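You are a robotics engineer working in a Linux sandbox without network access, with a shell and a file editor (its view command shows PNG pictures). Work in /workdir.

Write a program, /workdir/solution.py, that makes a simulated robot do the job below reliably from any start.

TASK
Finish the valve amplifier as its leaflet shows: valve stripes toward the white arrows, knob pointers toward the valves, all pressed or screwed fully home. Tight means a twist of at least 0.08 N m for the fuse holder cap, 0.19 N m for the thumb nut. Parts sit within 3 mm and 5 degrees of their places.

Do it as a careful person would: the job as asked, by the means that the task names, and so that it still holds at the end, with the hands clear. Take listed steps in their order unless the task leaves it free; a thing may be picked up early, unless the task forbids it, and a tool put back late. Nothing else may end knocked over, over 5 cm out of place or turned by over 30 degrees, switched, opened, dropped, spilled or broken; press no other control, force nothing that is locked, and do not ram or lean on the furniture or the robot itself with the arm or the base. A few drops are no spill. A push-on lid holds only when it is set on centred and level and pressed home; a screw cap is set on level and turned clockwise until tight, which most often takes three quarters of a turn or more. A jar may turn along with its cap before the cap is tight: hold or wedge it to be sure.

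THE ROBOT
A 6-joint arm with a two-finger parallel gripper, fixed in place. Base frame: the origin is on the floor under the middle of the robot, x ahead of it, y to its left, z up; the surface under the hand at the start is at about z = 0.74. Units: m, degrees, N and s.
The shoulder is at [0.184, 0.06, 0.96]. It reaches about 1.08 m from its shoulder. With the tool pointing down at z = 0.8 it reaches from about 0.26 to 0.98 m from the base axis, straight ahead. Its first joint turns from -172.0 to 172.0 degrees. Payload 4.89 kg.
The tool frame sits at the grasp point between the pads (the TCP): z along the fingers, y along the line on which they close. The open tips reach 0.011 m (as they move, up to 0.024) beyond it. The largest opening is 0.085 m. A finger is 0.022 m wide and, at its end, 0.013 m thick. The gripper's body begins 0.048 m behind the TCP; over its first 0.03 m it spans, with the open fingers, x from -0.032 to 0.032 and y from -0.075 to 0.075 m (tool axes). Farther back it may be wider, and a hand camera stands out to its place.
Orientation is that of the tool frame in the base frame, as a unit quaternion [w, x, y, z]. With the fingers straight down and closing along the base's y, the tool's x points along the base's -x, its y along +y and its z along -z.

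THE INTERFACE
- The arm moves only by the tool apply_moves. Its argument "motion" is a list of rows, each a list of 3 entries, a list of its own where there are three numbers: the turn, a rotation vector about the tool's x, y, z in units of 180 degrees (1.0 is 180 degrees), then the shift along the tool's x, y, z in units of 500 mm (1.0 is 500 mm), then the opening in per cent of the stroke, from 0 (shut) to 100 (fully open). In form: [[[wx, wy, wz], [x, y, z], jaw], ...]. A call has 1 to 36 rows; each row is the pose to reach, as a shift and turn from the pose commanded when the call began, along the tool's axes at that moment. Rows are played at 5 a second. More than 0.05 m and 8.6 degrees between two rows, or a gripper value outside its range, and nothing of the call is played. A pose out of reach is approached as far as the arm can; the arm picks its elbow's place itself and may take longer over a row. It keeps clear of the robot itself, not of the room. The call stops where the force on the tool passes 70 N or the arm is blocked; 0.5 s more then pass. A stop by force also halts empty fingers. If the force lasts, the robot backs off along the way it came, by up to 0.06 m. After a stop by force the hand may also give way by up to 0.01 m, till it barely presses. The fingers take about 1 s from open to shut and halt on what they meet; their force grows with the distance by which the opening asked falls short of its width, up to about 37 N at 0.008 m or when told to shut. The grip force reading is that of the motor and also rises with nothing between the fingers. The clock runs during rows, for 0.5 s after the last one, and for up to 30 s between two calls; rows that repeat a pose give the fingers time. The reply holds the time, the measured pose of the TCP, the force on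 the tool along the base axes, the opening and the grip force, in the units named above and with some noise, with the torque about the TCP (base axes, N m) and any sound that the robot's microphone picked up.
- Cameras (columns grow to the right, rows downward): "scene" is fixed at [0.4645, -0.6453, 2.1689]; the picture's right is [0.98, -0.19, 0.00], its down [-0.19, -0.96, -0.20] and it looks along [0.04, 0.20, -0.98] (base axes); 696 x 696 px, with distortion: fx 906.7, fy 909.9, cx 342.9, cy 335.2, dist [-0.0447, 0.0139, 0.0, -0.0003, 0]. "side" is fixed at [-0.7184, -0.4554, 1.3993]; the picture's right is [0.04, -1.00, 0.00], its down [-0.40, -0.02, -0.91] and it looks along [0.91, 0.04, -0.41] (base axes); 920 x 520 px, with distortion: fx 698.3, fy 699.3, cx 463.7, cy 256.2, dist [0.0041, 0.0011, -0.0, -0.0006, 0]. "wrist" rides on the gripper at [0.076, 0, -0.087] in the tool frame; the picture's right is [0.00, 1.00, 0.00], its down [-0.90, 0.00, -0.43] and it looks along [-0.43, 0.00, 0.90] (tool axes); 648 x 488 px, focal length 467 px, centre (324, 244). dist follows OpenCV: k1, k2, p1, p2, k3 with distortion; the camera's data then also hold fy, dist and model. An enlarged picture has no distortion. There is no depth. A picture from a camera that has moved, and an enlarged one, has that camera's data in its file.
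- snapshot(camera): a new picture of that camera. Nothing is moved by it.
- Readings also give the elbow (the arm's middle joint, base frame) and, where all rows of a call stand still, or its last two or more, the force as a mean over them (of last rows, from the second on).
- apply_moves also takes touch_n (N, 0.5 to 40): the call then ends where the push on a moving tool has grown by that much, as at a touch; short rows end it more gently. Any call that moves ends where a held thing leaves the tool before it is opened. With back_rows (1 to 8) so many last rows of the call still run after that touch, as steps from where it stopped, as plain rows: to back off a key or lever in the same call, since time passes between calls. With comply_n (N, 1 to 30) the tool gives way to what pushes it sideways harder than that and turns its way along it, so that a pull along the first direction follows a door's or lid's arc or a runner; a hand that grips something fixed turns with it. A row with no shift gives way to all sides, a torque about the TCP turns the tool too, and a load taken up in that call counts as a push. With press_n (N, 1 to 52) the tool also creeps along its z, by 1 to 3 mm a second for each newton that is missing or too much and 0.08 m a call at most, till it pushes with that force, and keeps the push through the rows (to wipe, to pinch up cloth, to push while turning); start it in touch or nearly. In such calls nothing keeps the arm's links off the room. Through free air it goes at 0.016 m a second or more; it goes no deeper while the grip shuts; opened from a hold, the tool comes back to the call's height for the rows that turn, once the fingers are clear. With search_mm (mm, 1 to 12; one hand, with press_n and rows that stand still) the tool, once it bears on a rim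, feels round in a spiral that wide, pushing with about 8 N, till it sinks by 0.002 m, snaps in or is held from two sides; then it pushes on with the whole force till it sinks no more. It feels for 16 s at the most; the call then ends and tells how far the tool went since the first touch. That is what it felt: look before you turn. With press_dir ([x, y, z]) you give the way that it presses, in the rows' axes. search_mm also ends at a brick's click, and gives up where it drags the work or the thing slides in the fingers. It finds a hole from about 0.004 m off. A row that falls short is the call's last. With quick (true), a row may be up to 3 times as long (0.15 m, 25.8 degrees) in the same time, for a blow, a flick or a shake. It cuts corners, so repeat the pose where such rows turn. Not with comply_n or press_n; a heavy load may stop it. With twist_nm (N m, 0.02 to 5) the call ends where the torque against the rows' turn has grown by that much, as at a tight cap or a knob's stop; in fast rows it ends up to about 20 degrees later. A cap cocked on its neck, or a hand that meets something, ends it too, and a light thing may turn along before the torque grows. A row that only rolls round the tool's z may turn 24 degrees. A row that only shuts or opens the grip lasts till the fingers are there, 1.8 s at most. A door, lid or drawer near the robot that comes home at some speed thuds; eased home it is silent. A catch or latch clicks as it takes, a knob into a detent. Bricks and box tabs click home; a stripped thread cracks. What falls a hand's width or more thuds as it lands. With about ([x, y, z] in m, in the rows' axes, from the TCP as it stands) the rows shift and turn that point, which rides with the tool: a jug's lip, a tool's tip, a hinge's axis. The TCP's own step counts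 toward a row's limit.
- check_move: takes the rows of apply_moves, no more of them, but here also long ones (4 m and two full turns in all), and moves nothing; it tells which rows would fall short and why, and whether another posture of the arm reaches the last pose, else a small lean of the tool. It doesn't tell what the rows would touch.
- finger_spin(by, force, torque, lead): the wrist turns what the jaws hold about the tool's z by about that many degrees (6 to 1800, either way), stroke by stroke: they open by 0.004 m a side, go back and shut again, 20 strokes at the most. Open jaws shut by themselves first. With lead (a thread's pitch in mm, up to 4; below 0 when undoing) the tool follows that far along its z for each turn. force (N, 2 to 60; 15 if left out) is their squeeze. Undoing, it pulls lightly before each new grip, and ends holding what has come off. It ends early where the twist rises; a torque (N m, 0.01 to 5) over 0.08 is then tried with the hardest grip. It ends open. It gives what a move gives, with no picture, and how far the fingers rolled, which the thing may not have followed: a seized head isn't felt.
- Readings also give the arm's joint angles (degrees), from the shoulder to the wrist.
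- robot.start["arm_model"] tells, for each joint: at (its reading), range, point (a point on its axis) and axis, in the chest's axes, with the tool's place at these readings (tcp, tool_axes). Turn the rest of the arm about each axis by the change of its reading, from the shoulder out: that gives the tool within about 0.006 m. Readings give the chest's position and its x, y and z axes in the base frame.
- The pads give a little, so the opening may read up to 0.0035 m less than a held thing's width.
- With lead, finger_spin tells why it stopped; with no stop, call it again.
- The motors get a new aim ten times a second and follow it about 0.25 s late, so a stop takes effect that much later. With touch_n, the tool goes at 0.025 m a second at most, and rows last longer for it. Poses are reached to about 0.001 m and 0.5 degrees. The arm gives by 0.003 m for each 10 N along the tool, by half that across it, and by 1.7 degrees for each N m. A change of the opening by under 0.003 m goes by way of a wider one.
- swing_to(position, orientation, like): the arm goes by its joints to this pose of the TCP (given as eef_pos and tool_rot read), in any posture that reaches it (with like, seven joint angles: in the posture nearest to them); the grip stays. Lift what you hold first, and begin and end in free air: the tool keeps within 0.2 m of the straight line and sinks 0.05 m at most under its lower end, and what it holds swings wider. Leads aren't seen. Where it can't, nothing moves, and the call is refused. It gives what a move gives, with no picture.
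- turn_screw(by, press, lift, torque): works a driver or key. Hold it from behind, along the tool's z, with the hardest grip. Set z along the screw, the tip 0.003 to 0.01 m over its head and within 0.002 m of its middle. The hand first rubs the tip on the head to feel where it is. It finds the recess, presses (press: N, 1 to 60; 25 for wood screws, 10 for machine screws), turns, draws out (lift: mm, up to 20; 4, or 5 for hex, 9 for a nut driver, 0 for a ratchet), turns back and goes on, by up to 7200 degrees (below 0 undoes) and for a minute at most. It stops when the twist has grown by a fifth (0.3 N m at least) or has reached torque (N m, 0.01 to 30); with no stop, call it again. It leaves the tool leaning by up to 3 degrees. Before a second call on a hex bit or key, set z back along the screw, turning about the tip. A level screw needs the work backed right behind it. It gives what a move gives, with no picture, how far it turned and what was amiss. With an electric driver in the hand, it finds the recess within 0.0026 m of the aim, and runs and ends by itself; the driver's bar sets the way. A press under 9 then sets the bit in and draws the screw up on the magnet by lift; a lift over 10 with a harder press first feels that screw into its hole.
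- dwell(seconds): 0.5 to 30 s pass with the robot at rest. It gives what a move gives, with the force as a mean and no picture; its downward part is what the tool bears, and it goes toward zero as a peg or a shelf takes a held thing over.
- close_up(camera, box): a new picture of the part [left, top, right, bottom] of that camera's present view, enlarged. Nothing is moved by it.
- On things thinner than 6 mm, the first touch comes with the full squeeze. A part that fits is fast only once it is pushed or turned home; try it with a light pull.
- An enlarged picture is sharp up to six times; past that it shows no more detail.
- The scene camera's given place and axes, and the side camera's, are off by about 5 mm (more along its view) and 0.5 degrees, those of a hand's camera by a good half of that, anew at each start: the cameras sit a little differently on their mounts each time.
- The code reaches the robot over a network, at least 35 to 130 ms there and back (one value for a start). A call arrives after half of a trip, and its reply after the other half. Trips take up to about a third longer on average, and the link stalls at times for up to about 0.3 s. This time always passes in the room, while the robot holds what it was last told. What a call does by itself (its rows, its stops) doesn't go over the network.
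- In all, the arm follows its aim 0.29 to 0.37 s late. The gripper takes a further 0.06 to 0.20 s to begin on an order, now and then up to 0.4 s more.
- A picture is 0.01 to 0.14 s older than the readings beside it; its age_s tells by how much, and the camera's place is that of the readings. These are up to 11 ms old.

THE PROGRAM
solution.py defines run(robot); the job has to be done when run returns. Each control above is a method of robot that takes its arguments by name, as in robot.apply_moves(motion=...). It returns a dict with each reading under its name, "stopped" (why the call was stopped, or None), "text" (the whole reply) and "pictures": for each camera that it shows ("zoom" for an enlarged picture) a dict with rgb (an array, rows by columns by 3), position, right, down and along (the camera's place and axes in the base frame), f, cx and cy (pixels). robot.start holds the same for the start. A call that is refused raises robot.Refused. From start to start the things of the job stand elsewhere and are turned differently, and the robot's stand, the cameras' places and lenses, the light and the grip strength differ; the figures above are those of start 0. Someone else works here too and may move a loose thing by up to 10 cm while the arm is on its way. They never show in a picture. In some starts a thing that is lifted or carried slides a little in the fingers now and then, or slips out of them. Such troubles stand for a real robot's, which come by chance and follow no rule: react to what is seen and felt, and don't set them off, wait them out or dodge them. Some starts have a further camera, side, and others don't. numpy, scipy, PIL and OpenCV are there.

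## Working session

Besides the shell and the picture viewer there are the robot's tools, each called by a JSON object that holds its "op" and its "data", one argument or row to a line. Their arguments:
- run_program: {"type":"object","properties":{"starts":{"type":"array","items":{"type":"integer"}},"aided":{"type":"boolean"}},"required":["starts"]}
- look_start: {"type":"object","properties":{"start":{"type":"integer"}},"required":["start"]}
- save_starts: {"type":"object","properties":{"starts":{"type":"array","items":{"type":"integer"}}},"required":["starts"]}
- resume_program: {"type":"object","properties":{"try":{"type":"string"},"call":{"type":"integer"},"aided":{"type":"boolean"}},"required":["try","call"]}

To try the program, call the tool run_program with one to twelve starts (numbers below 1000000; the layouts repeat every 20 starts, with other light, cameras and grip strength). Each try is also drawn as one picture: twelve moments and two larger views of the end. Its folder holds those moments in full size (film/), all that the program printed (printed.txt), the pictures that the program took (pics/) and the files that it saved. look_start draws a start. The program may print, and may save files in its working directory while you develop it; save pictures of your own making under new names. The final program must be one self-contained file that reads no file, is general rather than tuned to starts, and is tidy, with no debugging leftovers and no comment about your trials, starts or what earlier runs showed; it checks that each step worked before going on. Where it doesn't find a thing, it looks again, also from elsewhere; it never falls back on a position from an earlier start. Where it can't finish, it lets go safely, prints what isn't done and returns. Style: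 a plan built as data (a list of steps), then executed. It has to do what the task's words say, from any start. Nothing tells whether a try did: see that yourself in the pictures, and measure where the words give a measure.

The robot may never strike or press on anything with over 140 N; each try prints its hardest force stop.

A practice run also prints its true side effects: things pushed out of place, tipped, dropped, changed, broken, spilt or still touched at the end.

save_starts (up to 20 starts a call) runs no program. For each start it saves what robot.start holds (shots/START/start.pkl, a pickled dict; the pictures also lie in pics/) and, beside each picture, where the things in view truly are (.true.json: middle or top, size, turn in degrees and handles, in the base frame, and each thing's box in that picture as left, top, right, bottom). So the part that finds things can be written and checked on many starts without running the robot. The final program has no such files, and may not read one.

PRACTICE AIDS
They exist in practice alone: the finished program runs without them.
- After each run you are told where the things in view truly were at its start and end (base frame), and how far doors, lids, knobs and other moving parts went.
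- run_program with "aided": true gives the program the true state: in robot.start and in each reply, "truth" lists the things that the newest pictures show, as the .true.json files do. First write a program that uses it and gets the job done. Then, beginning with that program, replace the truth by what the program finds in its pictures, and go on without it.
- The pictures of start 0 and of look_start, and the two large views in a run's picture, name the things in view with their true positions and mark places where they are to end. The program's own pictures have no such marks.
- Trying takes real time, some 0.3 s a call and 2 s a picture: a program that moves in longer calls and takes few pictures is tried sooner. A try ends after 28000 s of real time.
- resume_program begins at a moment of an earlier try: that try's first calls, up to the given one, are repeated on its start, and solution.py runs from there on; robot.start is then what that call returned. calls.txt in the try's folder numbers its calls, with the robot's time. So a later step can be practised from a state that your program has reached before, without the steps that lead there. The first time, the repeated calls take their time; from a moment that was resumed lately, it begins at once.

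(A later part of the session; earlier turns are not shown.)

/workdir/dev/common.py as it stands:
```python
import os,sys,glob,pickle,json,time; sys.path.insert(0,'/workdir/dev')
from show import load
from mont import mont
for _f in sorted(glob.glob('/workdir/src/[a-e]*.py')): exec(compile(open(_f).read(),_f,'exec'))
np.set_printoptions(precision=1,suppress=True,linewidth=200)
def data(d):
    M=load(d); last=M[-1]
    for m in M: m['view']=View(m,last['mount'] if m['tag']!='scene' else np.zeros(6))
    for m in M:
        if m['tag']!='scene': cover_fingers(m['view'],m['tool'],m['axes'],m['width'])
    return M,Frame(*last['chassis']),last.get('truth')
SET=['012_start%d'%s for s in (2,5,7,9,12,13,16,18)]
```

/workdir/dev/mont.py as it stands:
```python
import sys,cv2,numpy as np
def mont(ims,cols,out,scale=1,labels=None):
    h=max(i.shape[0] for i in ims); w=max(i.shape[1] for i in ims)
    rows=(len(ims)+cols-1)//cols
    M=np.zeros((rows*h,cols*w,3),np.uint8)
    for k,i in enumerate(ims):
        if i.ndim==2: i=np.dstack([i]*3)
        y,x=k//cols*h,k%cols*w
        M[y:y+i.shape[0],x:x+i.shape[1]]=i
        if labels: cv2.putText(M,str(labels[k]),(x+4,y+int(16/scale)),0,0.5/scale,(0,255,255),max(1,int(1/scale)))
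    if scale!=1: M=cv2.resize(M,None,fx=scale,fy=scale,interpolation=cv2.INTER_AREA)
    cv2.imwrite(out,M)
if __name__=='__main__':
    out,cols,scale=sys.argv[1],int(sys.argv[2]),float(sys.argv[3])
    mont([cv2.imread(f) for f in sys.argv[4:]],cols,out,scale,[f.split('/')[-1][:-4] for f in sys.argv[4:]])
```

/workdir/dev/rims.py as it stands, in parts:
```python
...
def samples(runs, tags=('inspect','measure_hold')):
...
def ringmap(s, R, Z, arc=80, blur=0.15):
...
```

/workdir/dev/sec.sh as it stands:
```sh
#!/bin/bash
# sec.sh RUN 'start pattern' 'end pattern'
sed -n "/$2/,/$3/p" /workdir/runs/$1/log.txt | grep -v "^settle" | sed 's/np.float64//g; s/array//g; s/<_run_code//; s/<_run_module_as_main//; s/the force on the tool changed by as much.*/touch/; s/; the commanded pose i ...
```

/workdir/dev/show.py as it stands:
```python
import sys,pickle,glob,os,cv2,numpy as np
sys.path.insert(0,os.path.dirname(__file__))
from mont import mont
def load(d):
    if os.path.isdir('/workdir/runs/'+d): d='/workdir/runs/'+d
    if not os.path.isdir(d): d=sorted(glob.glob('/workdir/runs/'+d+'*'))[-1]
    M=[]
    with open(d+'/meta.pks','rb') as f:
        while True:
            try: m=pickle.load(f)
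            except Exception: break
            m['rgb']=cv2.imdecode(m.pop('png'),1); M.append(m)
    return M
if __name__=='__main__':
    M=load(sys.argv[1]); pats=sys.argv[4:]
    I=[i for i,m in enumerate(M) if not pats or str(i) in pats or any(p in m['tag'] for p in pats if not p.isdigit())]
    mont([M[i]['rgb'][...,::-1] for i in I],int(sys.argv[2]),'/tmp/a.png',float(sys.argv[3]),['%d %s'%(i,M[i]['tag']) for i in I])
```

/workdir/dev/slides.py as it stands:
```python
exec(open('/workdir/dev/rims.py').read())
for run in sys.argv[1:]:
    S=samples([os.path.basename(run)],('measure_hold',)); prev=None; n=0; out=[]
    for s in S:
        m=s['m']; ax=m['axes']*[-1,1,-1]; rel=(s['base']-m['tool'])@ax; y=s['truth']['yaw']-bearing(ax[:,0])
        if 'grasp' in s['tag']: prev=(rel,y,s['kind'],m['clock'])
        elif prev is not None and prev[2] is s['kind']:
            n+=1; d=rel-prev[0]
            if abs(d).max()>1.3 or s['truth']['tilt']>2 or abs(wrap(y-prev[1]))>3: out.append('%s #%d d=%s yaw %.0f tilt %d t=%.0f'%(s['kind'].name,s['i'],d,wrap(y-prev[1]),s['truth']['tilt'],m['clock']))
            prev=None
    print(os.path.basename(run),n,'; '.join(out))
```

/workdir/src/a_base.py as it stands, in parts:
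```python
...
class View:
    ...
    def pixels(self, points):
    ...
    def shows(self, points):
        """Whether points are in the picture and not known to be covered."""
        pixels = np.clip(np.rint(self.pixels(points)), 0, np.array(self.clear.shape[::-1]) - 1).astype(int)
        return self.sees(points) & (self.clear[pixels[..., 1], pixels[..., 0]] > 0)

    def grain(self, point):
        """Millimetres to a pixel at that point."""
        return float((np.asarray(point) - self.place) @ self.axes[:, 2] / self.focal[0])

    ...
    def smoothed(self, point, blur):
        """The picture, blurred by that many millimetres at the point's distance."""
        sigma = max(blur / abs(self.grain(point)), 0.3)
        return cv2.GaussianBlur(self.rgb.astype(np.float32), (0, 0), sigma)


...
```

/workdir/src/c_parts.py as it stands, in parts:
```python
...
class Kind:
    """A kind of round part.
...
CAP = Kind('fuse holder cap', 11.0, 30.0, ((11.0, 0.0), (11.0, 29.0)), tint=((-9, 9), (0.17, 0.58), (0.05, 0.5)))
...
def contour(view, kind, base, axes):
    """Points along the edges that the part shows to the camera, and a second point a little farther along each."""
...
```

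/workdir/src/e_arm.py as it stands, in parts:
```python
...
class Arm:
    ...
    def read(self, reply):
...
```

View /tmp/a.png

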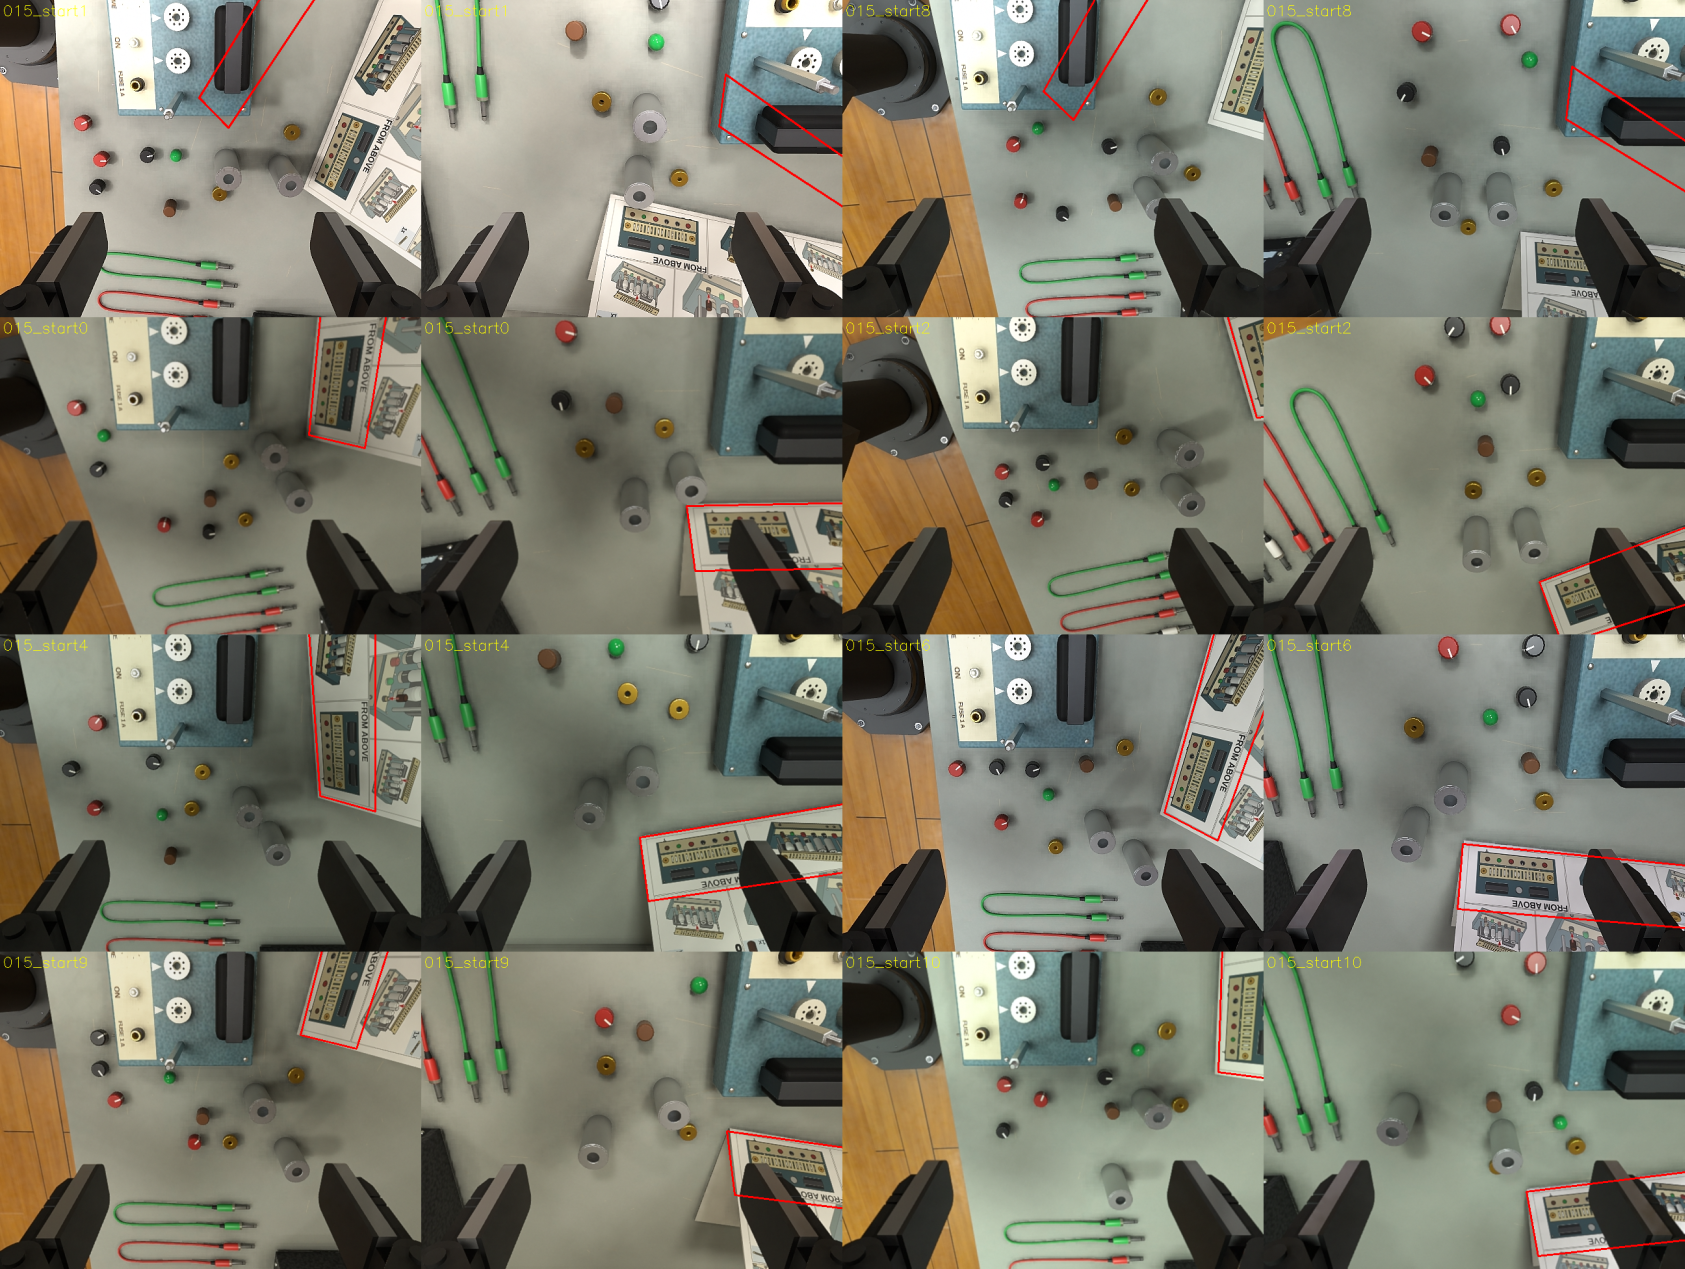

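```bash
cd /workdir; dev/sec.sh 015_start4 "== screw_nut" "ZZZ" 230 | head -75
```

```text
== screw_nut 
travel<go<take t 1008.8 [298.4  10.8 244.7] h -0.1 F [0.2 0.2 0.5] Tz 0.01 w 66.6 0.1 
  # picture 105 look_at<inspect<take<set_on
  * inspect thumb nut 0.56 [0.9 1.3 0. ]
  * way 17.00 0.00
travel<go<grasp t 1012.6 [295.9  10.4  48. ] h -0.1 F [-0.1 -0.1  0.3] Tz 0.0 w 37.7 0.0 
  # picture 106 look_at<inspect<grasp<take
  * inspect thumb nut 0.48 [-0.3 -0.3  0. ]
feel<grasp<take t 1018.7 [296.8   9.4  31.8] h -0.1 F [ 1.   0.1 -0.4] Tz 0.0 w 37.7 0.1 
set_jaw<grasp<take t 1020.2 [296.8   9.4  31.9] h -0.1 F [-0.2  0.   1. ] Tz -0.01 w 25.6 21.0 
  # picture 107 look_at<measure_hold<grasp<take
  * hold thumb nut 0.51 [  0.3  -0.2 -31.9] [-0.6  0.6  0. ]
move<grasp<take t 1022.0 [296.9  11.1  51.2] h -0.1 F [-0.2 -0.2 -1.2] Tz 0.03 w 25.6 21.3 
travel<go<bring t 1026.4 [-149.8   -1.   251. ] h -0.1 F [ 0.  -0.4 -0.3] Tz -0.02 w 25.6 20.6 
  # picture 108 bring<set_on<screw_nut
  * panel 0.72 [-0.2  0.4  0. ]
travel<go<bring t 1027.5 [-149.3    0.1  249.8] h -0.1 F [ 0.4 -0.1 -0.5] Tz 0.0 w 25.6 20.6 
  # picture 109 look_at<measure_hold<bring<set_on
  * hold thumb nut 0.58 [ -0.3   0.5 -31.9] [ 0.4 -0.4  0. ]
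  * room [57.] 0.00
move<bring<set_on t 1030.5 [-149.4    0.2  240.7] h -0.1 F [ 0.6 -0.2  0. ] Tz 0.02 w 25.6 20.5 
feel<set_on<screw_nut t 1035.5 [-149.8    0.2  227.4] h -0.2 F [ 0.1 -1.4  0.2] Tz -0.02 w 25.6 20.6 ["stopped in row 17: touch
  * set on thumb nut -0.50
spin<screw_nut t 1088.3 [-149.6   -0.2  225.9] h 0.1 F [-0.1  0.4  0.3] Tz 0.0 w 37.9 0.1 ['fingers rolled: 720.0', 'strokes: 6']
spin<screw_nut t 1141.8 [-149.4    0.   224.1] h 0.5 F [0.4 0.4 0.8] Tz 0.02 w 37.9 0.1 ['fingers rolled: 720.0', 'strokes: 6']
spin<screw_nut t 1195.6 [-149.2   -0.2  222.9] h 1.0 F [-0.4 -0.1  0.3] Tz 0.01 w 37.9 0.0 ['fingers rolled: 720.0', 'strokes: 6']
spin<screw_nut t 1255.2 [-149.2    0.3  222.4] h 2.2 F [0.3 0.3 0.3] Tz 0.01 w 38.2 0.1 ['fingers rolled: 720.0', 'strokes: 6']
spin<screw_nut t 1314.6 [-149.2   -0.2  221.9] h 4.1 F [ 0.  -0.3  0.3] Tz 0.01 w 38.2 0.1 ['fingers rolled: 720.0', 'strokes: 6']
spin<screw_nut t 1380.2 [-149.1   -0.2  222. ] h -37.1 F [0.1 0.3 0.2] Tz -0.02 w 38.2 0.1 ['fingers rolled: 643.0', 'strokes: 7']
spin<screw_nut t 1438.7 [-148.9   -0.   221.6] h -35.9 F [ 0.3  0.2 -0.7] Tz 0.01 w 38.5 0.0 ['fingers rolled: 720.0', 'strokes: 6']
spin<screw_nut t 1484.1 [-149.2   -0.2  221.7] h 20.4 F [0.4 0.1 1.1] Tz -0.03 w 38.0 0.1 ['fingers rolled: 152.0', 'strokes: 6', 'stopped: the twist at the wrist rose to the torque asked for']
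spin<screw_nut t 1491.5 [-149.1   -0.4  221.8] h -24.7 F [ 1.  1. -1.] Tz -0.01 w 39.3 0.1 ['fingers rolled: 45.0', 'strokes: 1']
spin<screw_nut t 1538.1 [-149.2   -0.2  221.9] h -43.3 F [ 0.2  0.6 -1.3] Tz -0.01 w 39.7 0.0 ['fingers rolled: 258.0', 'strokes: 6', 'stopped: the twist at the wrist rose to the torque asked for']
spin<screw_nut t 1545.5 [-149.4   -0.4  221.9] h -88.4 F [ 0.  -1.1  0.1] Tz 0.0 w 38.0 0.1 ['fingers rolled: 45.0', 'strokes: 1']
spin<screw_nut t 1605.5 [-149.5   -0.4  221.4] h 18.5 F [0.2 0.1 0.4] Tz -0.01 w 39.3 0.0 ['fingers rolled: 341.0', 'strokes: 7', 'stopped: the twist at the wrist rose to the torque asked for']
set_jaw<screw_nut t 1606.8 [-149.5   -0.4  221.4] h 18.5 F [ 0.4 -0.6  0.4] Tz 0.01 w 26.1 20.8 
PROBE<screw_nut t 1608.2 [-149.8    0.2  221.3] h 17.9 F [ 1.3 -0.2  0.2] Tz 0.09 w 26.1 20.4 
PROBE<screw_nut t 1609.5 [-149.7    0.1  221.3] h 16.8 F [-0.5  0.9  0.3] Tz 0.08 w 26.1 20.6 
PROBE<screw_nut t 1610.9 [-149.7    0.1  221.3] h 16.0 F [ 0.9 -0.3  0.6] Tz 0.14 w 26.1 20.3 
PROBE<screw_nut t 1612.2 [-149.7    0.   221.3] h 14.7 F [-0.5  0.2  0.4] Tz 0.16 w 26.1 20.6 
PROBE<screw_nut t 1613.6 [-149.7    0.1  221.3] h 13.8 F [ 0.  -0.5  0.5] Tz 0.08 w 26.1 21.1 
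PROBE<screw_nut t 1615.0 [-149.7   -0.1  221.3] h 13.0 F [2.9 1.2 0.6] Tz 0.0 w 26.1 21.0 
PROBE<screw_nut t 1616.3 [-149.7   -0.2  221.2] h 11.7 F [0.5 0.2 0.3] Tz 0.1 w 26.1 20.9 
PROBE<screw_nut t 1617.7 [-149.7   -0.2  221.2] h 10.9 F [-0.4 -0.2 -0.6] Tz 0.12 w 26.1 20.7 
PROBE<screw_nut t 1619.0 [-149.7   -0.2  221.2] h 10.0 F [0.6 0.1 0.8] Tz 0.04 w 26.1 20.9 
PROBE<screw_nut t 1620.4 [-149.7   -0.4  221.2] h 8.8 F [ 0.7 -1.1 -0.2] Tz 0.03 w 26.1 20.8 
PROBE<screw_nut t 1621.8 [-149.7   -0.4  221.2] h 7.9 F [ 0.  -1.1  0.2] Tz 0.04 w 26.1 20.8 
PROBE<screw_nut t 1623.1 [-149.7   -0.   221.2] h 6.5 F [-2.6  3.3  0.3] Tz 0.01 w 25.6 20.5 
  # picture 110 look_at<PROBE<screw_nut
  * probe thumb nut 11 [ 0.6  1.6  2.5  3.8  4.7  5.5  6.8  7.6  8.5  9.7 10.6 11.9] [ 9.  8. 14. 16.  8.  0. 10. 12.  4.  3.  4.  1.]  [(0.827, 38.0)]
set_jaw<let_go<screw_nut t 1624.9 [-149.5    0.9  221.2] h 6.5 F [-0.2  0.2 -0.2] Tz 0.01 w 38.1 0.1 
move<screw_nut t 1627.8 [-150.1   -0.1  250.6] h 6.5 F [-0.4  0.6 -0.6] Tz -0.02 w 38.1 0.1 
  # picture 111 look_at<inspect<screw_nut
  * inspect thumb nut 0.48 [ 0.8 -0.4  0. ]
== screw_nut 
travel<go<take t 1631.6 [230.6  30.3 242.9] h 70.0 F [0.4 0.4 0.1] Tz 0.0 w 38.1 0.1 
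  # picture 112 look_at<inspect<take<set_on
  * inspect thumb nut 0.58 [0.4 1.8 0. ]
  * way 12.22 75.00
travel<go<grasp t 1635.5 [230.3  28.2  48.1] h 75.0 F [ 0.6  0.  -1. ] Tz -0.03 w 38.1 0.1 
  # picture 113 look_at<inspect<grasp<take
  * inspect thumb nut 0.48 [ 0.  -0.7  0. ]
feel<grasp<take t 1640.5 [230.   27.1  31.7] h 75.0 F [ 0.  -0.4 -0.6] Tz 0.02 w 38.1 0.0 
set_jaw<grasp<take t 1643.1 [230.9  26.9  30.7] h 75.0 F [-0.4  0.7  0.8] Tz 0.0 w 25.6 20.8 
  # picture 114 look_at<measure_hold<grasp<take
  * hold thumb nut 0.51 [  0.1  -0.6 -30.7] [0.1 0.8 0. ]
move<grasp<take t 1644.8 [231.6  26.6  52.3] h 75.0 F [ 0.3 -0.4 -0.4] Tz -0.01 w 25.6 20.7 
travel<go<bring t 1649.2 [150.5  -0.  249.4] h 0.4 F [ 0.4  0.4 -0.1] Tz 0.0 w 25.6 20.6 
  # picture 115 bring<set_on<screw_nut
  * panel 0.71 [-0.3  0.2  0. ]
travel<go<bring t 1650.8 [150.7  -0.1 246.6] h 0.1 F [-0.4 -0.5 -0.9] Tz -0.02 w 25.6 20.6 
  # picture 116 look_at<measure_hold<bring<set_on
  * hold thumb nut 0.54 [  0.2   0.2 -30.7] [-0.1 -0.   0. ]
  * room [28.5] 0.00
move<bring<set_on t 1653.8 [150.4  -0.8 238.4] h 0.1 F [ 0.2 -0.6 -0.2] Tz 0.01 w 25.6 20.5 
```

```bash
cd /workdir; grep -h "set on\|hold thumb\|hold fuse\|pushed fuse" runs/015_start{0,1,2,4,6,8,9,10}/log.txt | cut -c1-170
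```

```text
  * hold fuse 0.63 [ -0.    0.4 -46. ] [-0.2  0.4 -0. ] | truth [-0.3 -0.3] top -0.4 yaw -134.0 tilt 1
  * hold fuse 0.37 [ -0.2   0.7 -46. ] [-4.8 -2.5 -0. ] | truth [5.1 0.1] top 0.0 yaw -99.0 tilt 1
  * pushed fuse [ 0.3 -0.2 16.9] 
  * hold fuse holder cap 0.47 [ -0.   -0.5 -43.1] [-0.1  0.8 -0. ] | truth [ 1.1 -1.1] top -0.4 yaw -100.0 tilt 0
  * hold fuse holder cap 0.47 [ -0.1   0.3 -43.1] [ 0.1 -0.1  0. ] | truth [-0.9  0.3] top -0.6 yaw 128.0 tilt 1
  * set on fuse holder cap 22.70
  * hold thumb nut 0.53 [  0.1  -0.5 -30.8] [-0.1  1.4 -0. ]
  * hold thumb nut 0.58 [  0.1   0.9 -30.8] [-0.1 -0.6  0. ]
  * set on thumb nut -0.20
  * hold thumb nut 0.49 [ -0.    0.1 -31.4] [ 0.3  0.4 -0. ]
  * hold thumb nut 0.51 [  0.2   0.5 -31.4] [-0.3 -0.2  0. ]
  * set on thumb nut -0.30
  * hold fuse 0.62 [ -0.3  -0.2 -46. ] [-0.  -0.2 -0. ] | truth [0.7 0.7] top -0.1 yaw -133.0 tilt 0
  * hold fuse 0.58 [ -0.3  -0.4 -46. ] [ 0.1 -0.2  0. ] | truth [-0.6  0.3] top 0.3 yaw -98.0 tilt 0
  * pushed fuse [ 0.1 -0.5 -0.3] 
  * hold fuse holder cap 0.48 [ -0.2   0.1 -43.2] [-0.2 -0.6  0. ] | truth [ 1.7 -0.3] top -0.1 yaw -144.0 tilt 0
  * hold fuse holder cap 0.52 [ -0.3  -0.5 -43.2] [ 0.1 -0.4 -0. ] | truth [-1.5 -1.2] top -0.9 yaw 83.0 tilt 0
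  * set on fuse holder cap 7.20
  * hold thumb nut 0.51 [  0.2   0.3 -31.7] [-0.5 -1.1  0. ]
  * hold thumb nut 0.55 [ -0.3  -0.8 -31.7] [ 0.2  0.9 -0. ]
  * set on thumb nut -0.50
  * hold fuse 0.59 [ -0.   -0.4 -46.7] [-0.  0. -0.] | truth [ 0.2 -0.1] top 0.1 yaw -134.0 tilt 0
  * hold fuse 0.51 [ -0.1  -0.4 -46.7] [ 4.8  0.3 -0. ] | truth [-4.4  2.4] top -0.0 yaw -99.0 tilt 0
  * pushed fuse [-0.3  0.5 17.2] 
  * hold fuse holder cap 0.45 [ -0.4   0.3 -43.2] [-1.9 -0.5 -0. ] | truth [ 0.5 -1.1] top 0.1 yaw -122.0 tilt 0
  * hold fuse holder cap 0.43 [ -2.3  -0.2 -43.2] [1.  0.3 0. ] | truth [-1.8  0.7] top 1.9 yaw 105.0 tilt 7
  * set on fuse holder cap 22.80
  * hold thumb nut 0.51 [ -0.3   0.4 -32.1] [-0.5 -0.6 -0. ]
  * hold thumb nut 0.55 [ -0.8  -0.2 -32.1] [-0.1  0.   0. ]
  * set on thumb nut -0.40
  * hold thumb nut 0.53 [ -0.2  -0.8 -31.1] [-0.  1.  0.]
  * hold thumb nut 0.56 [ -0.2   0.2 -31.1] [-0.2 -0.2 -0. ]
  * set on thumb nut -0.30
  * hold fuse 0.67 [  0.2   0.3 -45.2] [-0.1 -0.4  0. ] | truth [-0.3  0.5] top -0.1 yaw -134.0 tilt 0
  * hold fuse 0.55 [  0.1  -0.1 -45.2] [-0.3  0.3 -0. ] | truth [-0.1 -0.2] top 0.4 yaw -99.0 tilt 0
  * pushed fuse [-0.1  0.3  1.3] 
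  * hold fuse holder cap 0.44 [ -0.4   0.1 -43.2] [ 0.1 -0.   0. ] | truth [ 1.4 -1.6] top -0.1 yaw -154.0 tilt 0
  * hold fuse holder cap 0.51 [ -0.3   0.1 -43.2] [-0.  -0.4 -0. ] | truth [-2.   0.3] top -0.9 yaw 73.0 tilt 0
  * set on fuse holder cap 1.00
  * hold thumb nut 0.51 [  0.3  -0.2 -31.9] [-0.6  0.6  0. ]
  * hold thumb nut 0.58 [ -0.3   0.5 -31.9] [ 0.4 -0.4  0. ]
  * set on thumb nut -0.50
  * hold thumb nut 0.51 [  0.1  -0.6 -30.7] [0.1 0.8 0. ]
  * hold thumb nut 0.54 [  0.2   0.2 -30.7] [-0.1 -0.   0. ]
  * set on thumb nut -0.40
  * hold fuse 0.64 [  0.1   0.5 -45.9] [ 0.5 -0.4  0. ] | truth [-0.2  0.7] top 0.1 yaw -137.0 tilt 1
  * hold fuse 0.45 [  0.5   0.1 -45.9] [-4.8 -2.2 -0. ] | truth [4.5 1.7] top -0.4 yaw -102.0 tilt 0
  * pushed fuse [ 0.3 -0.2 17.3] 
  * hold fuse holder cap 0.56 [ -0.6  -0.3 -42.5] [ 0.1 -0.2 -0. ] | truth [ 0.4 -1.4] top 0.1 yaw -129.0 tilt 0
  * hold fuse holder cap 0.73 [ -0.5  -0.5 -42.5] [-0.2  0.6  0. ] | truth [-0.1  0.1] top 2.0 yaw 148.0 tilt 10
  * set on fuse holder cap 21.60
  * hold thumb nut 0.53 [ -0.2   0.3 -31.6] [-0.4 -0.9  0. ]
  * hold thumb nut 0.59 [ -0.6  -0.6 -31.6] [ 0.4  0.9 -0. ]
  * set on thumb nut 0.00
  * hold thumb nut 0.55 [  0.   -0.3 -31.7] [0.1 0.2 0. ]
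  * hold thumb nut 0.55 [  0.1  -0.  -31.7] [ 0.5 -0.6 -0. ]
  * set on thumb nut -0.10
  * hold fuse 0.67 [ -0.3   0.1 -46.3] [-0.   0.1 -0. ] | truth [-0.6  0.3] top -0.1 yaw -136.0 tilt 0
  * hold fuse 0.58 [ -0.3   0.2 -46.3] [-0.  -0.1 -0. ] | truth [-0.2 -0. ] top -0.1 yaw -101.0 tilt 0
  * pushed fuse [-0.1  0.   0.1] 
  * hold fuse holder cap 0.45 [  0.2  -0.4 -42.4] [-0.1  0.2  0. ] | truth [ 1.3 -1.2] top -0.1 yaw -116.0 tilt 0
  * hold fuse holder cap 0.51 [  0.   -0.2 -42.4] [-0.  -0.2 -0. ] | truth [-1.6 -0.9] top -0.3 yaw 111.0 tilt 0
  * set on fuse holder cap 6.50
  * hold thumb nut 0.53 [  0.1   0.5 -31.3] [ 0.4 -0.9  0. ]
  * hold thumb nut 0.56 [  0.5  -0.4 -31.3] [0.1 0.6 0. ]
  * set on thumb nut 0.10
  * hold fuse 0.67 [ -0.   -0.3 -45.2] [-0.2  0.2 -0. ] | truth [-0.5  0.1] top 0.2 yaw -130.0 tilt 1
  * hold fuse 0.56 [ -0.3  -0.  -45.2] [-0.3  0.2  0. ] | truth [-0.2 -0.1] top -0.2 yaw -95.0 tilt 0
  * pushed fuse [-0.2  0.5  0.3] 
  * hold fuse holder cap 0.45 [ -0.4   0.2 -43. ] [-0.3  0.1  0. ] | truth [ 1.2 -1. ] top 0.2 yaw -108.0 tilt 0
  * hold fuse holder cap 0.53 [ -0.7   0.3 -43. ] [ 0.9 -0.4  0. ] | truth [-0.8 -0.5] top -0.1 yaw 119.0 tilt 0
  * set on fuse holder cap 6.00
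  * hold thumb nut 0.56 [ -0.    0.1 -30.7] [0.3 0.  0. ]
  * hold thumb nut 0.61 [  0.3   0.2 -30.7] [-0.2  0.2 -0. ]
  * set on thumb nut -0.20
  * hold thumb nut 0.56 [ -0.   -0.1 -31.3] [0.1 0.3 0. ]
  * hold thumb nut 0.53 [  0.1   0.2 -31.3] [ 0.  -0.1  0. ]
  * set on thumb nut 5.90
  * hold fuse 0.67 [  0.2   0.3 -45.7] [ 0.4 -0.5  0. ] | truth [-0.3  0.1] top 0.1 yaw -134.0 tilt 1
  * hold fuse 0.56 [  0.5  -0.1 -45.7] [-0.7 -0.1  0. ] | truth [ 0.6 -0.1] top -0.1 yaw -99.0 tilt 1
  * pushed fuse [-0.3 -0.1 -0. ] 
  * hold fuse holder cap 0.47 [ -0.1   0.1 -44.2] [-0.1 -0.3 -0. ] | truth [ 0.7 -0.8] top 0.1 yaw -169.0 tilt 0
  * hold fuse holder cap 0.49 [ -0.2  -0.2 -44.2] [ 0.4 -0.   0. ] | truth [-1.3 -0.7] top -0.0 yaw 58.0 tilt 1
  * set on fuse holder cap 6.20
  * hold thumb nut 0.53 [ -0.1   0.2 -32. ] [-0.1  0.  -0. ]
  * hold thumb nut 0.61 [ -0.3   0.2 -32. ] [-0.  -0.5 -0. ]
  * set on thumb nut -0.20
  * hold thumb nut 0.56 [  0.2  -0.4 -31.6] [-0.2 -0.1  0. ]
  * hold thumb nut 0.54 [ -0.   -0.4 -31.6] [ 0.1  0.4 -0. ]
  * set on thumb nut -0.30
```

```bash
cd /workdir; python3 - <<'E'
exec(open('/workdir/dev/common.py').read())
ims=[];tags=[]
for r in ('015_start4','015_start9'):
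    M=load(r)
    idx=[i for i,m in enumerate(M) if 'set_on' in m['tag'] or 'screw' in m['tag'] or ('grasp' in m['tag'] and i>92)]
    print(r,[(i,M[i]['tag'][:30]) for i in idx])
M=load('015_start4')
I=[96,97,99,100,106,107,109,110,111]
mont([M[i]['rgb'][...,::-1] for i in I],3,'/tmp/a.png',0.85,['%d %s'%(i,M[i]['tag']) for i in I])
E
```

```text
015_start4 [(95, 'look_at<inspect<take<set_on'), (96, 'look_at<inspect<grasp<take'), (97, 'look_at<measure_hold<grasp<tak'), (98, 'bring<set_on<screw_cap'), (99, 'look_at<measure_hold<bring<set'), (100, 'look_at<PROBE<screw_cap'), (101, 'look_at<inspect<screw_cap'), (105, 'look_at<inspect<take<set_on'), (106, 'look_at<inspect<grasp<take'), (107, 'look_at<measure_hold<grasp<tak'), (108, 'bring<set_on<screw_nut'), (109, 'look_at<measure_hold<bring<set'), (110, 'look_at<PROBE<screw_nut'), (111, 'look_at<inspect<screw_nut'), (112, 'look_at<inspect<take<set_on'), (113, 'look_at<inspect<grasp<take'), (114, 'look_at<measure_hold<grasp<tak'), (115, 'bring<set_on<screw_nut'), (116, 'look_at<measure_hold<bring<set'), (117, 'look_at<PROBE<screw_nut'), (118, 'look_at<inspect<screw_nut')]
015_start9 [(95, 'look_at<inspect<take<set_on'), (96, 'look_at<inspect<grasp<take'), (97, 'look_at<measure_hold<grasp<tak'), (98, 'bring<set_on<screw_cap'), (99, 'look_at<measure_hold<bring<set'), (100, 'look_at<PROBE<screw_cap'), (101, 'look_at<inspect<screw_cap'), (105, 'look_at<inspect<take<set_on'), (106, 'look_at<inspect<grasp<take'), (107, 'look_at<measure_hold<grasp<tak'), (108, 'bring<set_on<screw_nut'), (109, 'look_at<measure_hold<bring<set'), (110, 'look_at<PROBE<screw_nut'), (111, 'look_at<inspect<screw_nut'), (112, 'look_at<inspect<take<set_on'), (113, 'look_at<inspect<grasp<take'), (114, 'look_at<measure_hold<grasp<tak'), (115, 'bring<set_on<screw_nut'),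 (116, 'look_at<measure_hold<bring<set'), (117, 'look_at<PROBE<screw_nut'), (118, 'look_at<inspect<screw_nut')]
```

View /tmp/a.png

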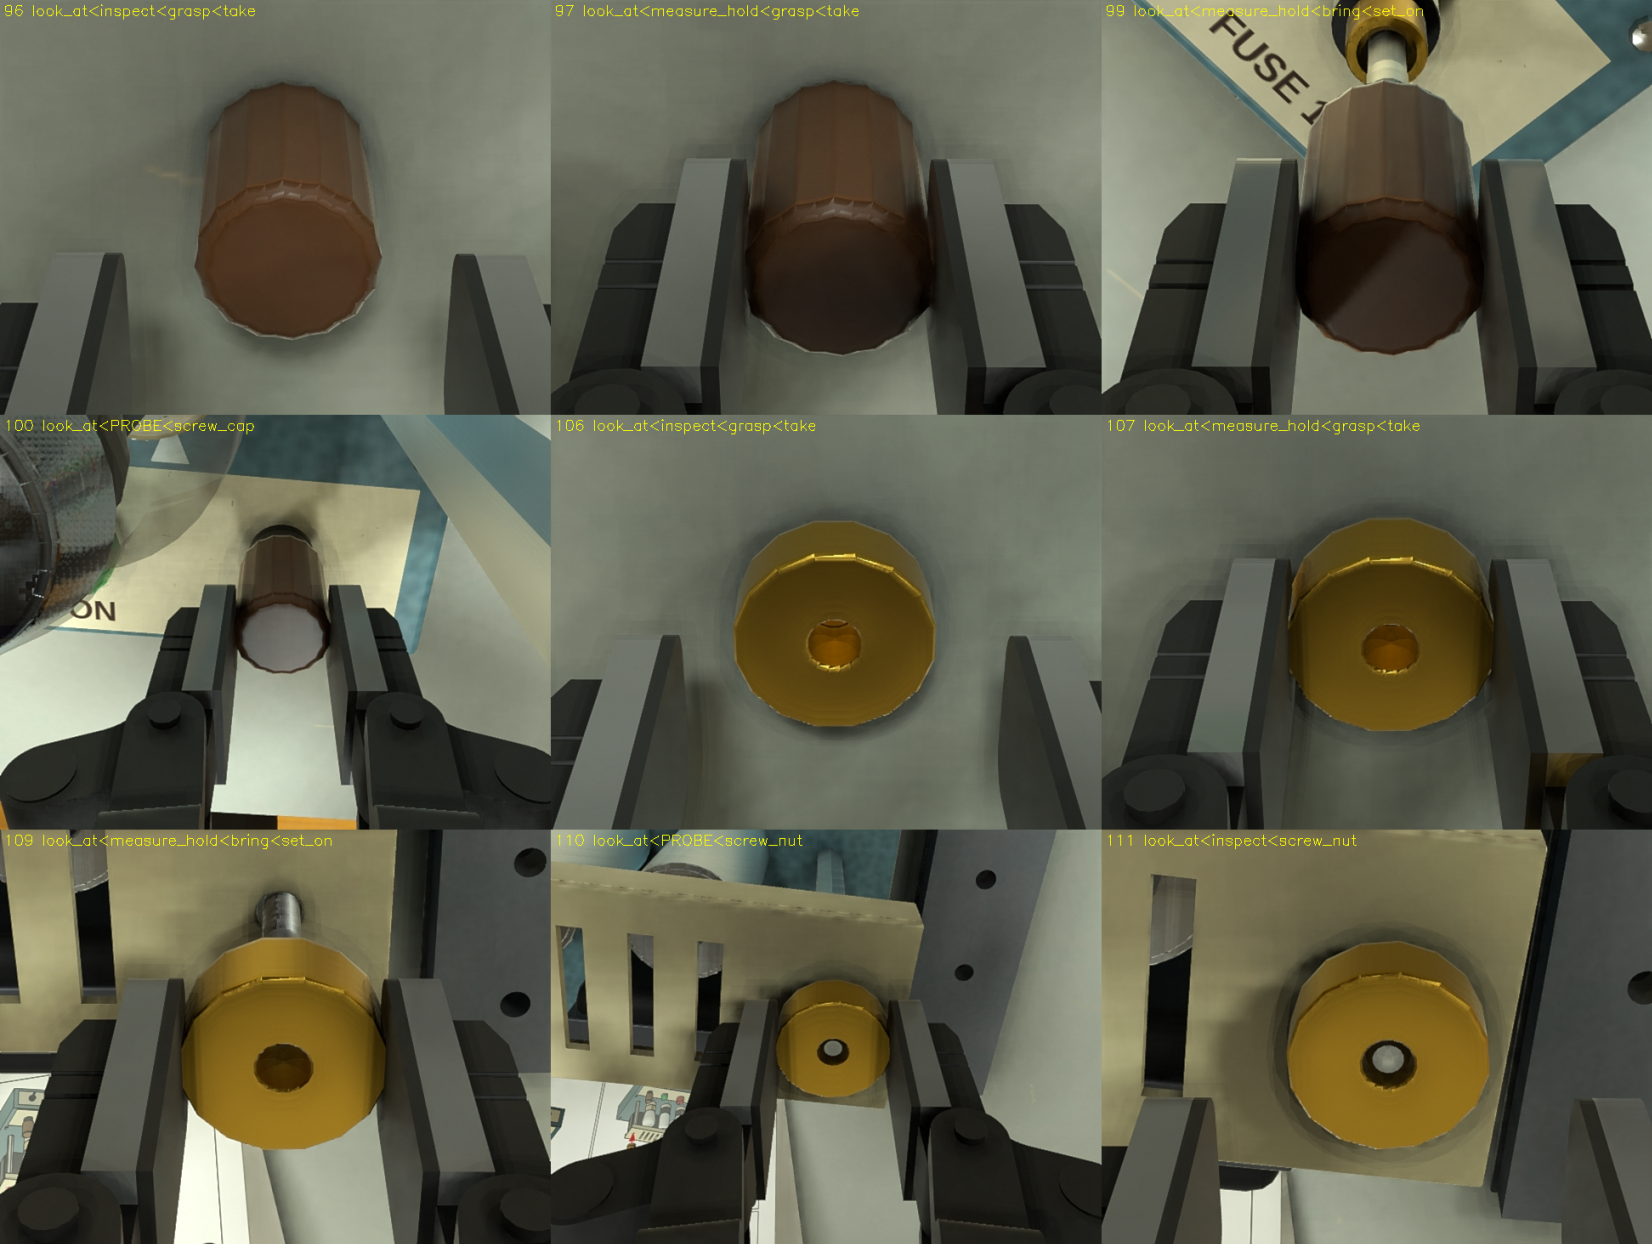

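```bash
cd /workdir; for s in 0 1 2 4 6 8 9 10; do echo "-- $s grip $(grep -m1 'set_jaw<screw_nut' runs/015_start$s/log.txt | awk '{print $NF}')"; grep -h "\* probe" runs/015_start$s/log.txt | sed 's/\[ *[-0-9]*\.[0-9] [^]]*\]//' | cut -c1-150 | tail -4; grep -h "^spin" runs/015_start$s/log.txt | sed -E "s/.*\[ *[-0-9.]+ +[-0-9.]+ +([0-9.]+) *\] h.*rolled: ([0-9]+).*strokes: ([0-9]+)(.*twist)?.*/\1:\2\/\3\4/; s/', 'stopped: the twist/!/" | tr '\n' ' '; echo; done
```

```text
-- 0 grip 36.5
  * probe thumb nut 3  [29. 45. 48. 36. 42. 37. 36. 35. 36. 29. 30. 27.] heard: thud [(0.833, 37.0)]
  * probe thumb nut 4  [30. 45. 43. 37. 35. 30. 32. 34. 34. 32. 29. 29.] heard: thud [(0.833, 37.0)]
225.8:720/6 224.9:720/6 223.5:684/7! 223.7:0/2! 224.7:720/6 222.7:720/6 220.3:720/7 220.3:0/2! 220.3:0/2! 
-- 1 grip 42.0
  * probe fuse holder cap 1137.15  [14. 16. 13. 13. 16.  7. 15. 12. 37. 46.  4. -2.]  [(0.827, 49.0)]
  * probe thumb nut 4  [ 8. 22. 20. 24. 29. 28. 40. 35. 34. 46. 35. 27.]  [(0.827, 49.0)]
225.8:720/6 223.7:720/6 221.6:720/6 221.6:67/2! 221.6:0/2! 
-- 2 grip 35.9
  * probe thumb nut 4  [12. 22. 23. 27. 21. 31. 32. 26. 38. 34. 32. 27.]  [(0.813, -163.0)]
  * probe thumb nut 4  [21. 25. 26. 23. 33. 39. 36. 20. 24. 27. 35. 26.]  [(0.813, -163.0)]
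226.5:720/6 225.2:720/6 223.6:720/6 223.6:29/2! 223.9:18/2! 226.4:720/6 225.2:720/6 224.2:720/6 224.7:61/2! 224.7:1/2! 
-- 4 grip 20.8
  * probe fuse holder cap 1119.32  [ 3.  4. 12. 11. 10. 11. 14.  4. 13. 13. 15. 17.]  [(0.827, 38.0)]
  * probe thumb nut 11  [ 9.  8. 14. 16.  8.  0. 10. 12.  4.  3.  4.  1.]  [(0.827, 38.0)]
  * probe thumb nut 11  [ 7. -4.  3. -6. -4.]  [(0.827, 38.0)]
225.9:720/6 224.1:720/6 222.9:720/6 222.4:720/6 221.9:720/6 222.:643/7 221.6:720/6 221.7:152/6! 221.8:45/1 221.9:258/6! 221.9:45/1 221.4:341/7! 225.1:720/6 224.2:720/6 223.6:720/6 223.6:409/5! 223.7:45/1 223.8:720/5 224.1:163/3! 224.1:45/1 224.:411/5! 224.1:45/1 223.2:720/7 222.3:720/6 
-- 6 grip 30.6
  * probe thumb nut 4  [19. 29. 27. 37. 29. 27. 29. 33. 33. 27. 31. 27.] heard: thudheard: thud [(0.015, 118.0)]
  * probe thumb nut 4  [20. 15. 24. 33. 22. 43. 35. 20. 27. 37. 24. 21.] heard: thudheard: thud [(0.015, 118.0)]
226.2:720/6 224.9:720/6 223.4:720/6 223.5:9/2! 223.5:0/2! 225.6:720/5 224.:720/5 222.1:720/5 222.3:19/2! 222.3:0/2! 
-- 8 grip 33.2
  * probe fuse holder cap 1107.02  [12. 14. 15. 11.  4.]  [(0.827, 78.0)]
  * probe fuse holder cap 1109.14  [14. 15. 31. 54. 52. 38. 38. 35. 30. 28. 31. 28.]  [(0.827, 74.0)]
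  * probe thumb nut 4  [14. 21. 26. 30. 26. 23. 29. 34. 27. 28. 29. 33.]  [(0.827, 74.0)]
225.7:720/6 224.2:720/6 222.9:720/6 223.:9/2! 223.1:0/2! 
-- 9 grip 28.8
  * probe fuse holder cap 1115.05  [11. 12. 14. 14.  9. 11. 10. 23. 24. 18.  9.  9.]  [(0.827, 82.0)]
  * probe thumb nut 4  [22. 26. 21. 26. 17. 24. 23. 21. 24. 24. 21. 19.]  [(0.827, 82.0)]
  * probe thumb nut 11 [1. 2. 3. 4. 5.] [5. 0. 1. 0. 1.]  [(0.827, 82.0)]
225.3:720/6 222.5:720/6 220.9:720/6 220.9:19/2! 220.9:0/2! 230.2:720/5 228.:720/5 227.1:515/5 229.3:0/0 229.3:0/0 229.3:0/0 229.3:0/0 229.3:0/0 229.3:0/0 229.3:0/0 229.3:0/0 229.3:0/0 
-- 10 grip 17.6
  * probe fuse holder cap 1140.74  [2. 2. 2. 2. 0.]  [(0.827, 21.0)]
  * probe fuse holder cap 1141.30  [14.  2.  6. 18. 23. 17. 22. 11. 20. 20. 23. 26.]  [(0.827, 20.0)]
  * probe thumb nut 11  [ 1. -3. -2.  0. -1.]  [(0.827, 21.0)]
  * probe thumb nut 11  [17. 16. 14. 11. 18. 13. 13. 12. 15. 12. 14.  9.]  [(0.827, 21.0)]
226.5:720/6 225.3:720/6 224.1:720/6 224.3:50/2! 224.4:45/2 225.1:507/6 225.4:148/5! 225.4:45/1 228.4:29/1 228.4:0/0 228.4:0/0 228.4:0/0 225.1:720/6 223.:720/6 221.3:720/6 221.2:9/2! 221.2:45/1 221.7:505/8! 221.5:45/1 222.:720/7 222.3:48/2! 222.3:45/1 222.8:243/4! 222.9:45/2 
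```

```bash
cd /workdir; cat > dev/t_cap.py <<'E'
exec(open('/workdir/dev/rims.py').read())
S=[s for s in samples(['015_start%d'%s for s in (0,1,2,4,6,8,9,10)]) if s['kind'] is CAP and s['truth']['tilt']<2 and 'grasp' in s['tag']]
print(len(S), S[0]['truth'])
for s in S: s['base'][2]=s['truth']['foot_top_z'][0]*1000 if 0 else s['base'][2]
def score(par,S,full=False):
    k=Kind('c',11,30,((par[0],par[1]),(par[2],par[3]),(par[4],par[5])))
    out=[]
    for s in S:
        v=s['view']; p,o=contour(v,k,s['base'],np.eye(3))
        al=v.pixels(o)-v.pixels(p); n=al[:,::-1]*[1,-1]/np.linalg.norm(al,axis=1,keepdims=True)
        if 'im' not in s: s['im']=np.log(v.smoothed(s['base'],0.25)+10)
        g=0.35/v.grain(s['base']); px=v.pixels(p)
        a,b=(cv2.remap(s['im'],*np.moveaxis((px+sd*g*n)[None].astype(np.float32),-1,0),cv2.INTER_LINEAR)[0] for sd in (-1,1))
        c=np.sqrt(((a-b)**2).mean(-1)); w=v.shows(p)
        out.append(((c/(c+0.2))*w).sum()/w.sum())
    return np.mean(out)
best=None
for x0 in ([11,0,11,28,10,30],[10.7,2,10.7,27,9.5,29],[10.7,3,10.7,26,10,28],[10.7,1,10.7,29,10,31]):
    r=minimize(lambda p:-score(p,S),x0,method='Powell',options=dict(xtol=0.02,ftol=1e-3,direc=np.eye(6)*0.3)); print(r.x.round(2).tolist(),r.fun)
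R=np.arange(8,12.1,0.25); Z=np.arange(-2,33,0.5)
m=np.mean([ringmap(s,R,Z,70) for s in S],0)
for r,c in zip(*np.nonzero((m==ndimage.maximum_filter(m,5))&(m>0.25))): print(R[c],Z[r],round(m[r,c],2))
print([ (np.array(s['truth']['foot_top_z'])*1000-s['m']['chassis'][0][2]).round(1).tolist() for s in S[::2]])
E
python3 dev/t_cap.py
```

```text
16 {'name': 'fuse holder cap', 'centre': [0.292, -0.609, 0.755], 'size': [0.022, 0.022, 0.03], 'yaw': -100.0, 'tilt': 0, 'foot_top_z': [0.74, 0.769]}
[10.57, 0.31, 10.76, 27.85, 8.83, 29.66] -0.5151659473212615
[10.87, 1.11, 10.74, 27.85, 9.36, 28.97] -0.5166379007691679
[11.58, 2.78, 10.85, 27.69, 9.63, 28.9] -0.4989066656808253
[10.86, 1.1, 10.73, 27.88, 7.75, 30.78] -0.5166568738135497
10.5 0.5 0.45
8.75 28.5 0.33
10.75 29.0 0.35
11.25 32.5 0.3
[[-0.4, 28.6], [-0.1, 28.9], [0.1, 29.1], [-0.1, 28.9], [0.1, 29.1], [-0.1, 28.9], [0.2, 29.2], [0.1, 29.1]]
```

```bash
cd /workdir; python3 dev/slides.py runs/015_start* runs/013_start* | cut -c1-600; grep -h -B3 -A1 "SLIP" runs/015_start*/log.txt | cut -c1-260
```

```text
015_start0 14 shield can #55 d=[ -0.6   0.6 -13.7] yaw 1 tilt 0 t=379; red knob #61 d=[ 1.4 -0.3 -1.6] yaw -2 tilt 0 t=434
015_start1 13 
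015_start10 13 tall valve #31 d=[1.  0.3 3.9] yaw -1 tilt 2 t=182
015_start2 14 shield can #55 d=[-1.4 -0.2 -0.5] yaw 1 tilt 0 t=360; fuse holder cap #101 d=[1.7 0.1 1.8] yaw -0 tilt 7 t=647
015_start4 13 
015_start6 14 fuse holder cap #99 d=[-1.5 -0.   1.9] yaw -1 tilt 10 t=654
015_start8 13 
015_start9 14 tall valve #31 d=[0.2 0.5 3. ] yaw 0 tilt 1 t=186
013_start12 13 
013_start3 13 red knob #62 d=[-0.   0.1 -0.8] yaw -1 tilt 3 t=418; red knob #74 d=[-0.4  0.  -1.5] yaw -2 tilt 0 t=497; lamp jewel #80 d=[ 0.4 -0.4  0.2] yaw 8 tilt 0 t=532
013_start5 10 
013_start7 8 
set_jaw<set_guard t 1348.2 [-380.9  -72.    23. ] h 15.2 F [0. 0. 0.] Tz -0.04 w 54.1 35.8 
move<set_guard t 1350.3 [-381.8  -73.    52.8] h 15.2 F [ 0.4 -0.3 -1.7] Tz 0.0 w 54.1 36.5 
travel<go<set_guard t 1354.2 [-53.1 -10.3 299.2] h 80.1 F [0.4 1.4 1.2] Tz 0.0 w 28.6 0.9 ['stopped in row 17: the held thing left the tool; the commanded pose is now the measured one']
!! SLIP set_guard 
set_jaw t 1356.0 [-57.2 -10.9 299. ] h 79.3 F [0.1 0.5 0.6] Tz -0.01 w 60.1 0.0 ['heard: thud']
```

```bash
cd /workdir; dev/sec.sh 015_start10 "== push_on tall" "== push_on rect" 200 | tail -38; python3 dev/show.py 015_start10 3 0.8 29 30 31 >/dev/null; cp /tmp/a.png /tmp/b.png; python3 dev/show.py 015_start0 3 0.8 53 55 56 59 61 62
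```

```text
move<push_on t 200.5 [ -1.2  -0.2 198.3] h -45.6 F [ 0.1  0.5 -0.2] Tz 0.02 w 44.5 0.0 
  # picture 32 look_at<inspect<push_on
  * inspect tall valve 0.67 [0.2 0.1 0. ] | truth [ 0.3 -0. ] top -0.4 yaw -138.0 tilt 1
  * mark 0.68 132.21 None
== push_on tall valve
travel<go<take t 205.2 [-250.3  157.3  163. ] h 48.5 F [0.2 0.  0.2] Tz -0.02 w 44.5 0.0 
  # picture 33 look_at<inspect<take<push_on
  * inspect tall valve 0.58 [0.8 0.1 0. ] | truth [0.7 0.3] top 0.1 yaw -124.0 tilt 0
  * mark 0.70 145.78 145.93
  * way 8.96 -36.48
travel<go<grasp t 211.0 [-252.8  157.   139.4] h -36.3 F [0.2 0.3 0.1] Tz 0.0 w 44.5 0.0 
  # picture 34 look_at<inspect<grasp<take
  * inspect tall valve 0.59 [ 0.1 -0.1  0. ] | truth [0.6 0.5] top 0.1 yaw -124.0 tilt 0
  * mark 0.58 146.26 145.78
feel<grasp<take t 218.1 [-254.8  156.7   93.5] h -36.4 F [ 0.1  0.  -0.2] Tz 0.0 w 44.5 0.1 
set_jaw<grasp<take t 225.7 [-254.6  157.    93.6] h -36.3 F [-0.5  0.2  0.7] Tz 0.01 w 31.5 21.9 
  # picture 35 look_at<measure_hold<grasp<take
  * hold tall valve 0.57 [  0.5   0.1 -73.6] [-0.3 -0.1  0. ] | truth [0.7 0.2] top 0.1 yaw -124.0 tilt 0
  * mark 0.67 -129.71 -129.65
move<grasp<take t 227.8 [-254.2  156.8  126.8] h -36.3 F [1.1 0.3 0.3] Tz 0.04 w 31.5 21.6 
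travel<go<bring t 231.5 [ 51.8   1.2 305.3] h -50.4 F [-0.6  0.6 -0.9] Tz -0.02 w 31.5 21.4 
  # picture 36 bring<push_on
  * panel 0.68 [0.2 0.4 0. ]
travel<go<bring t 234.5 [ 52.1  -0.3 177.3] h -50.4 F [ 0.1  0.3 -0.4] Tz -0.01 w 31.5 21.9 
  # picture 37 look_at<measure_hold<bring<push_on
  * hold tall valve 0.67 [  0.2   0.  -73.6] [-0.3  0.6 -0. ] | truth [-0.1 -0.4] top 0.4 yaw -138.0 tilt 0
  * mark 0.59 -130.29 -129.71
  * room [9.7] -49.71
move<bring<push_on t 237.4 [ 52.   -0.2 166.9] h -49.8 F [ 0.   0.3 -1.2] Tz 0.01 w 31.5 22.1 
feel<push_on t 243.5 [ 52.3   0.5 149.5] h -49.8 F [1.2 0.9 1.3] Tz 0.0 w 31.5 21.4 ['heard: snap', "stopped in row 28: touch
  * pushed tall valve [ 0.8 -0.5 -0.6] heard: snap
move<push_on t 244.4 [ 52.2  -0.7 149.6] h -49.8 F [2.6 1.  1. ] Tz 0.04 w 31.5 22.0 
set_jaw<let_go<push_on t 245.9 [ 53.2  -1.7 149.4] h -49.8 F [-0.5  0.8  0.5] Tz -0.04 w 44.2 0.2 
move<push_on t 249.4 [ 53.1  -1.7 201.2] h -49.8 F [-0.3  0.   0.3] Tz 0.01 w 44.2 0.0 
  # picture 38 look_at<inspect<push_on
  * inspect tall valve 0.66 [-0.2  0.1  0. ] | truth [ 0.1 -0. ] top -0.4 yaw -138.0 tilt 1
  * mark 0.71 132.18 None
== push_on rectifier valve
```

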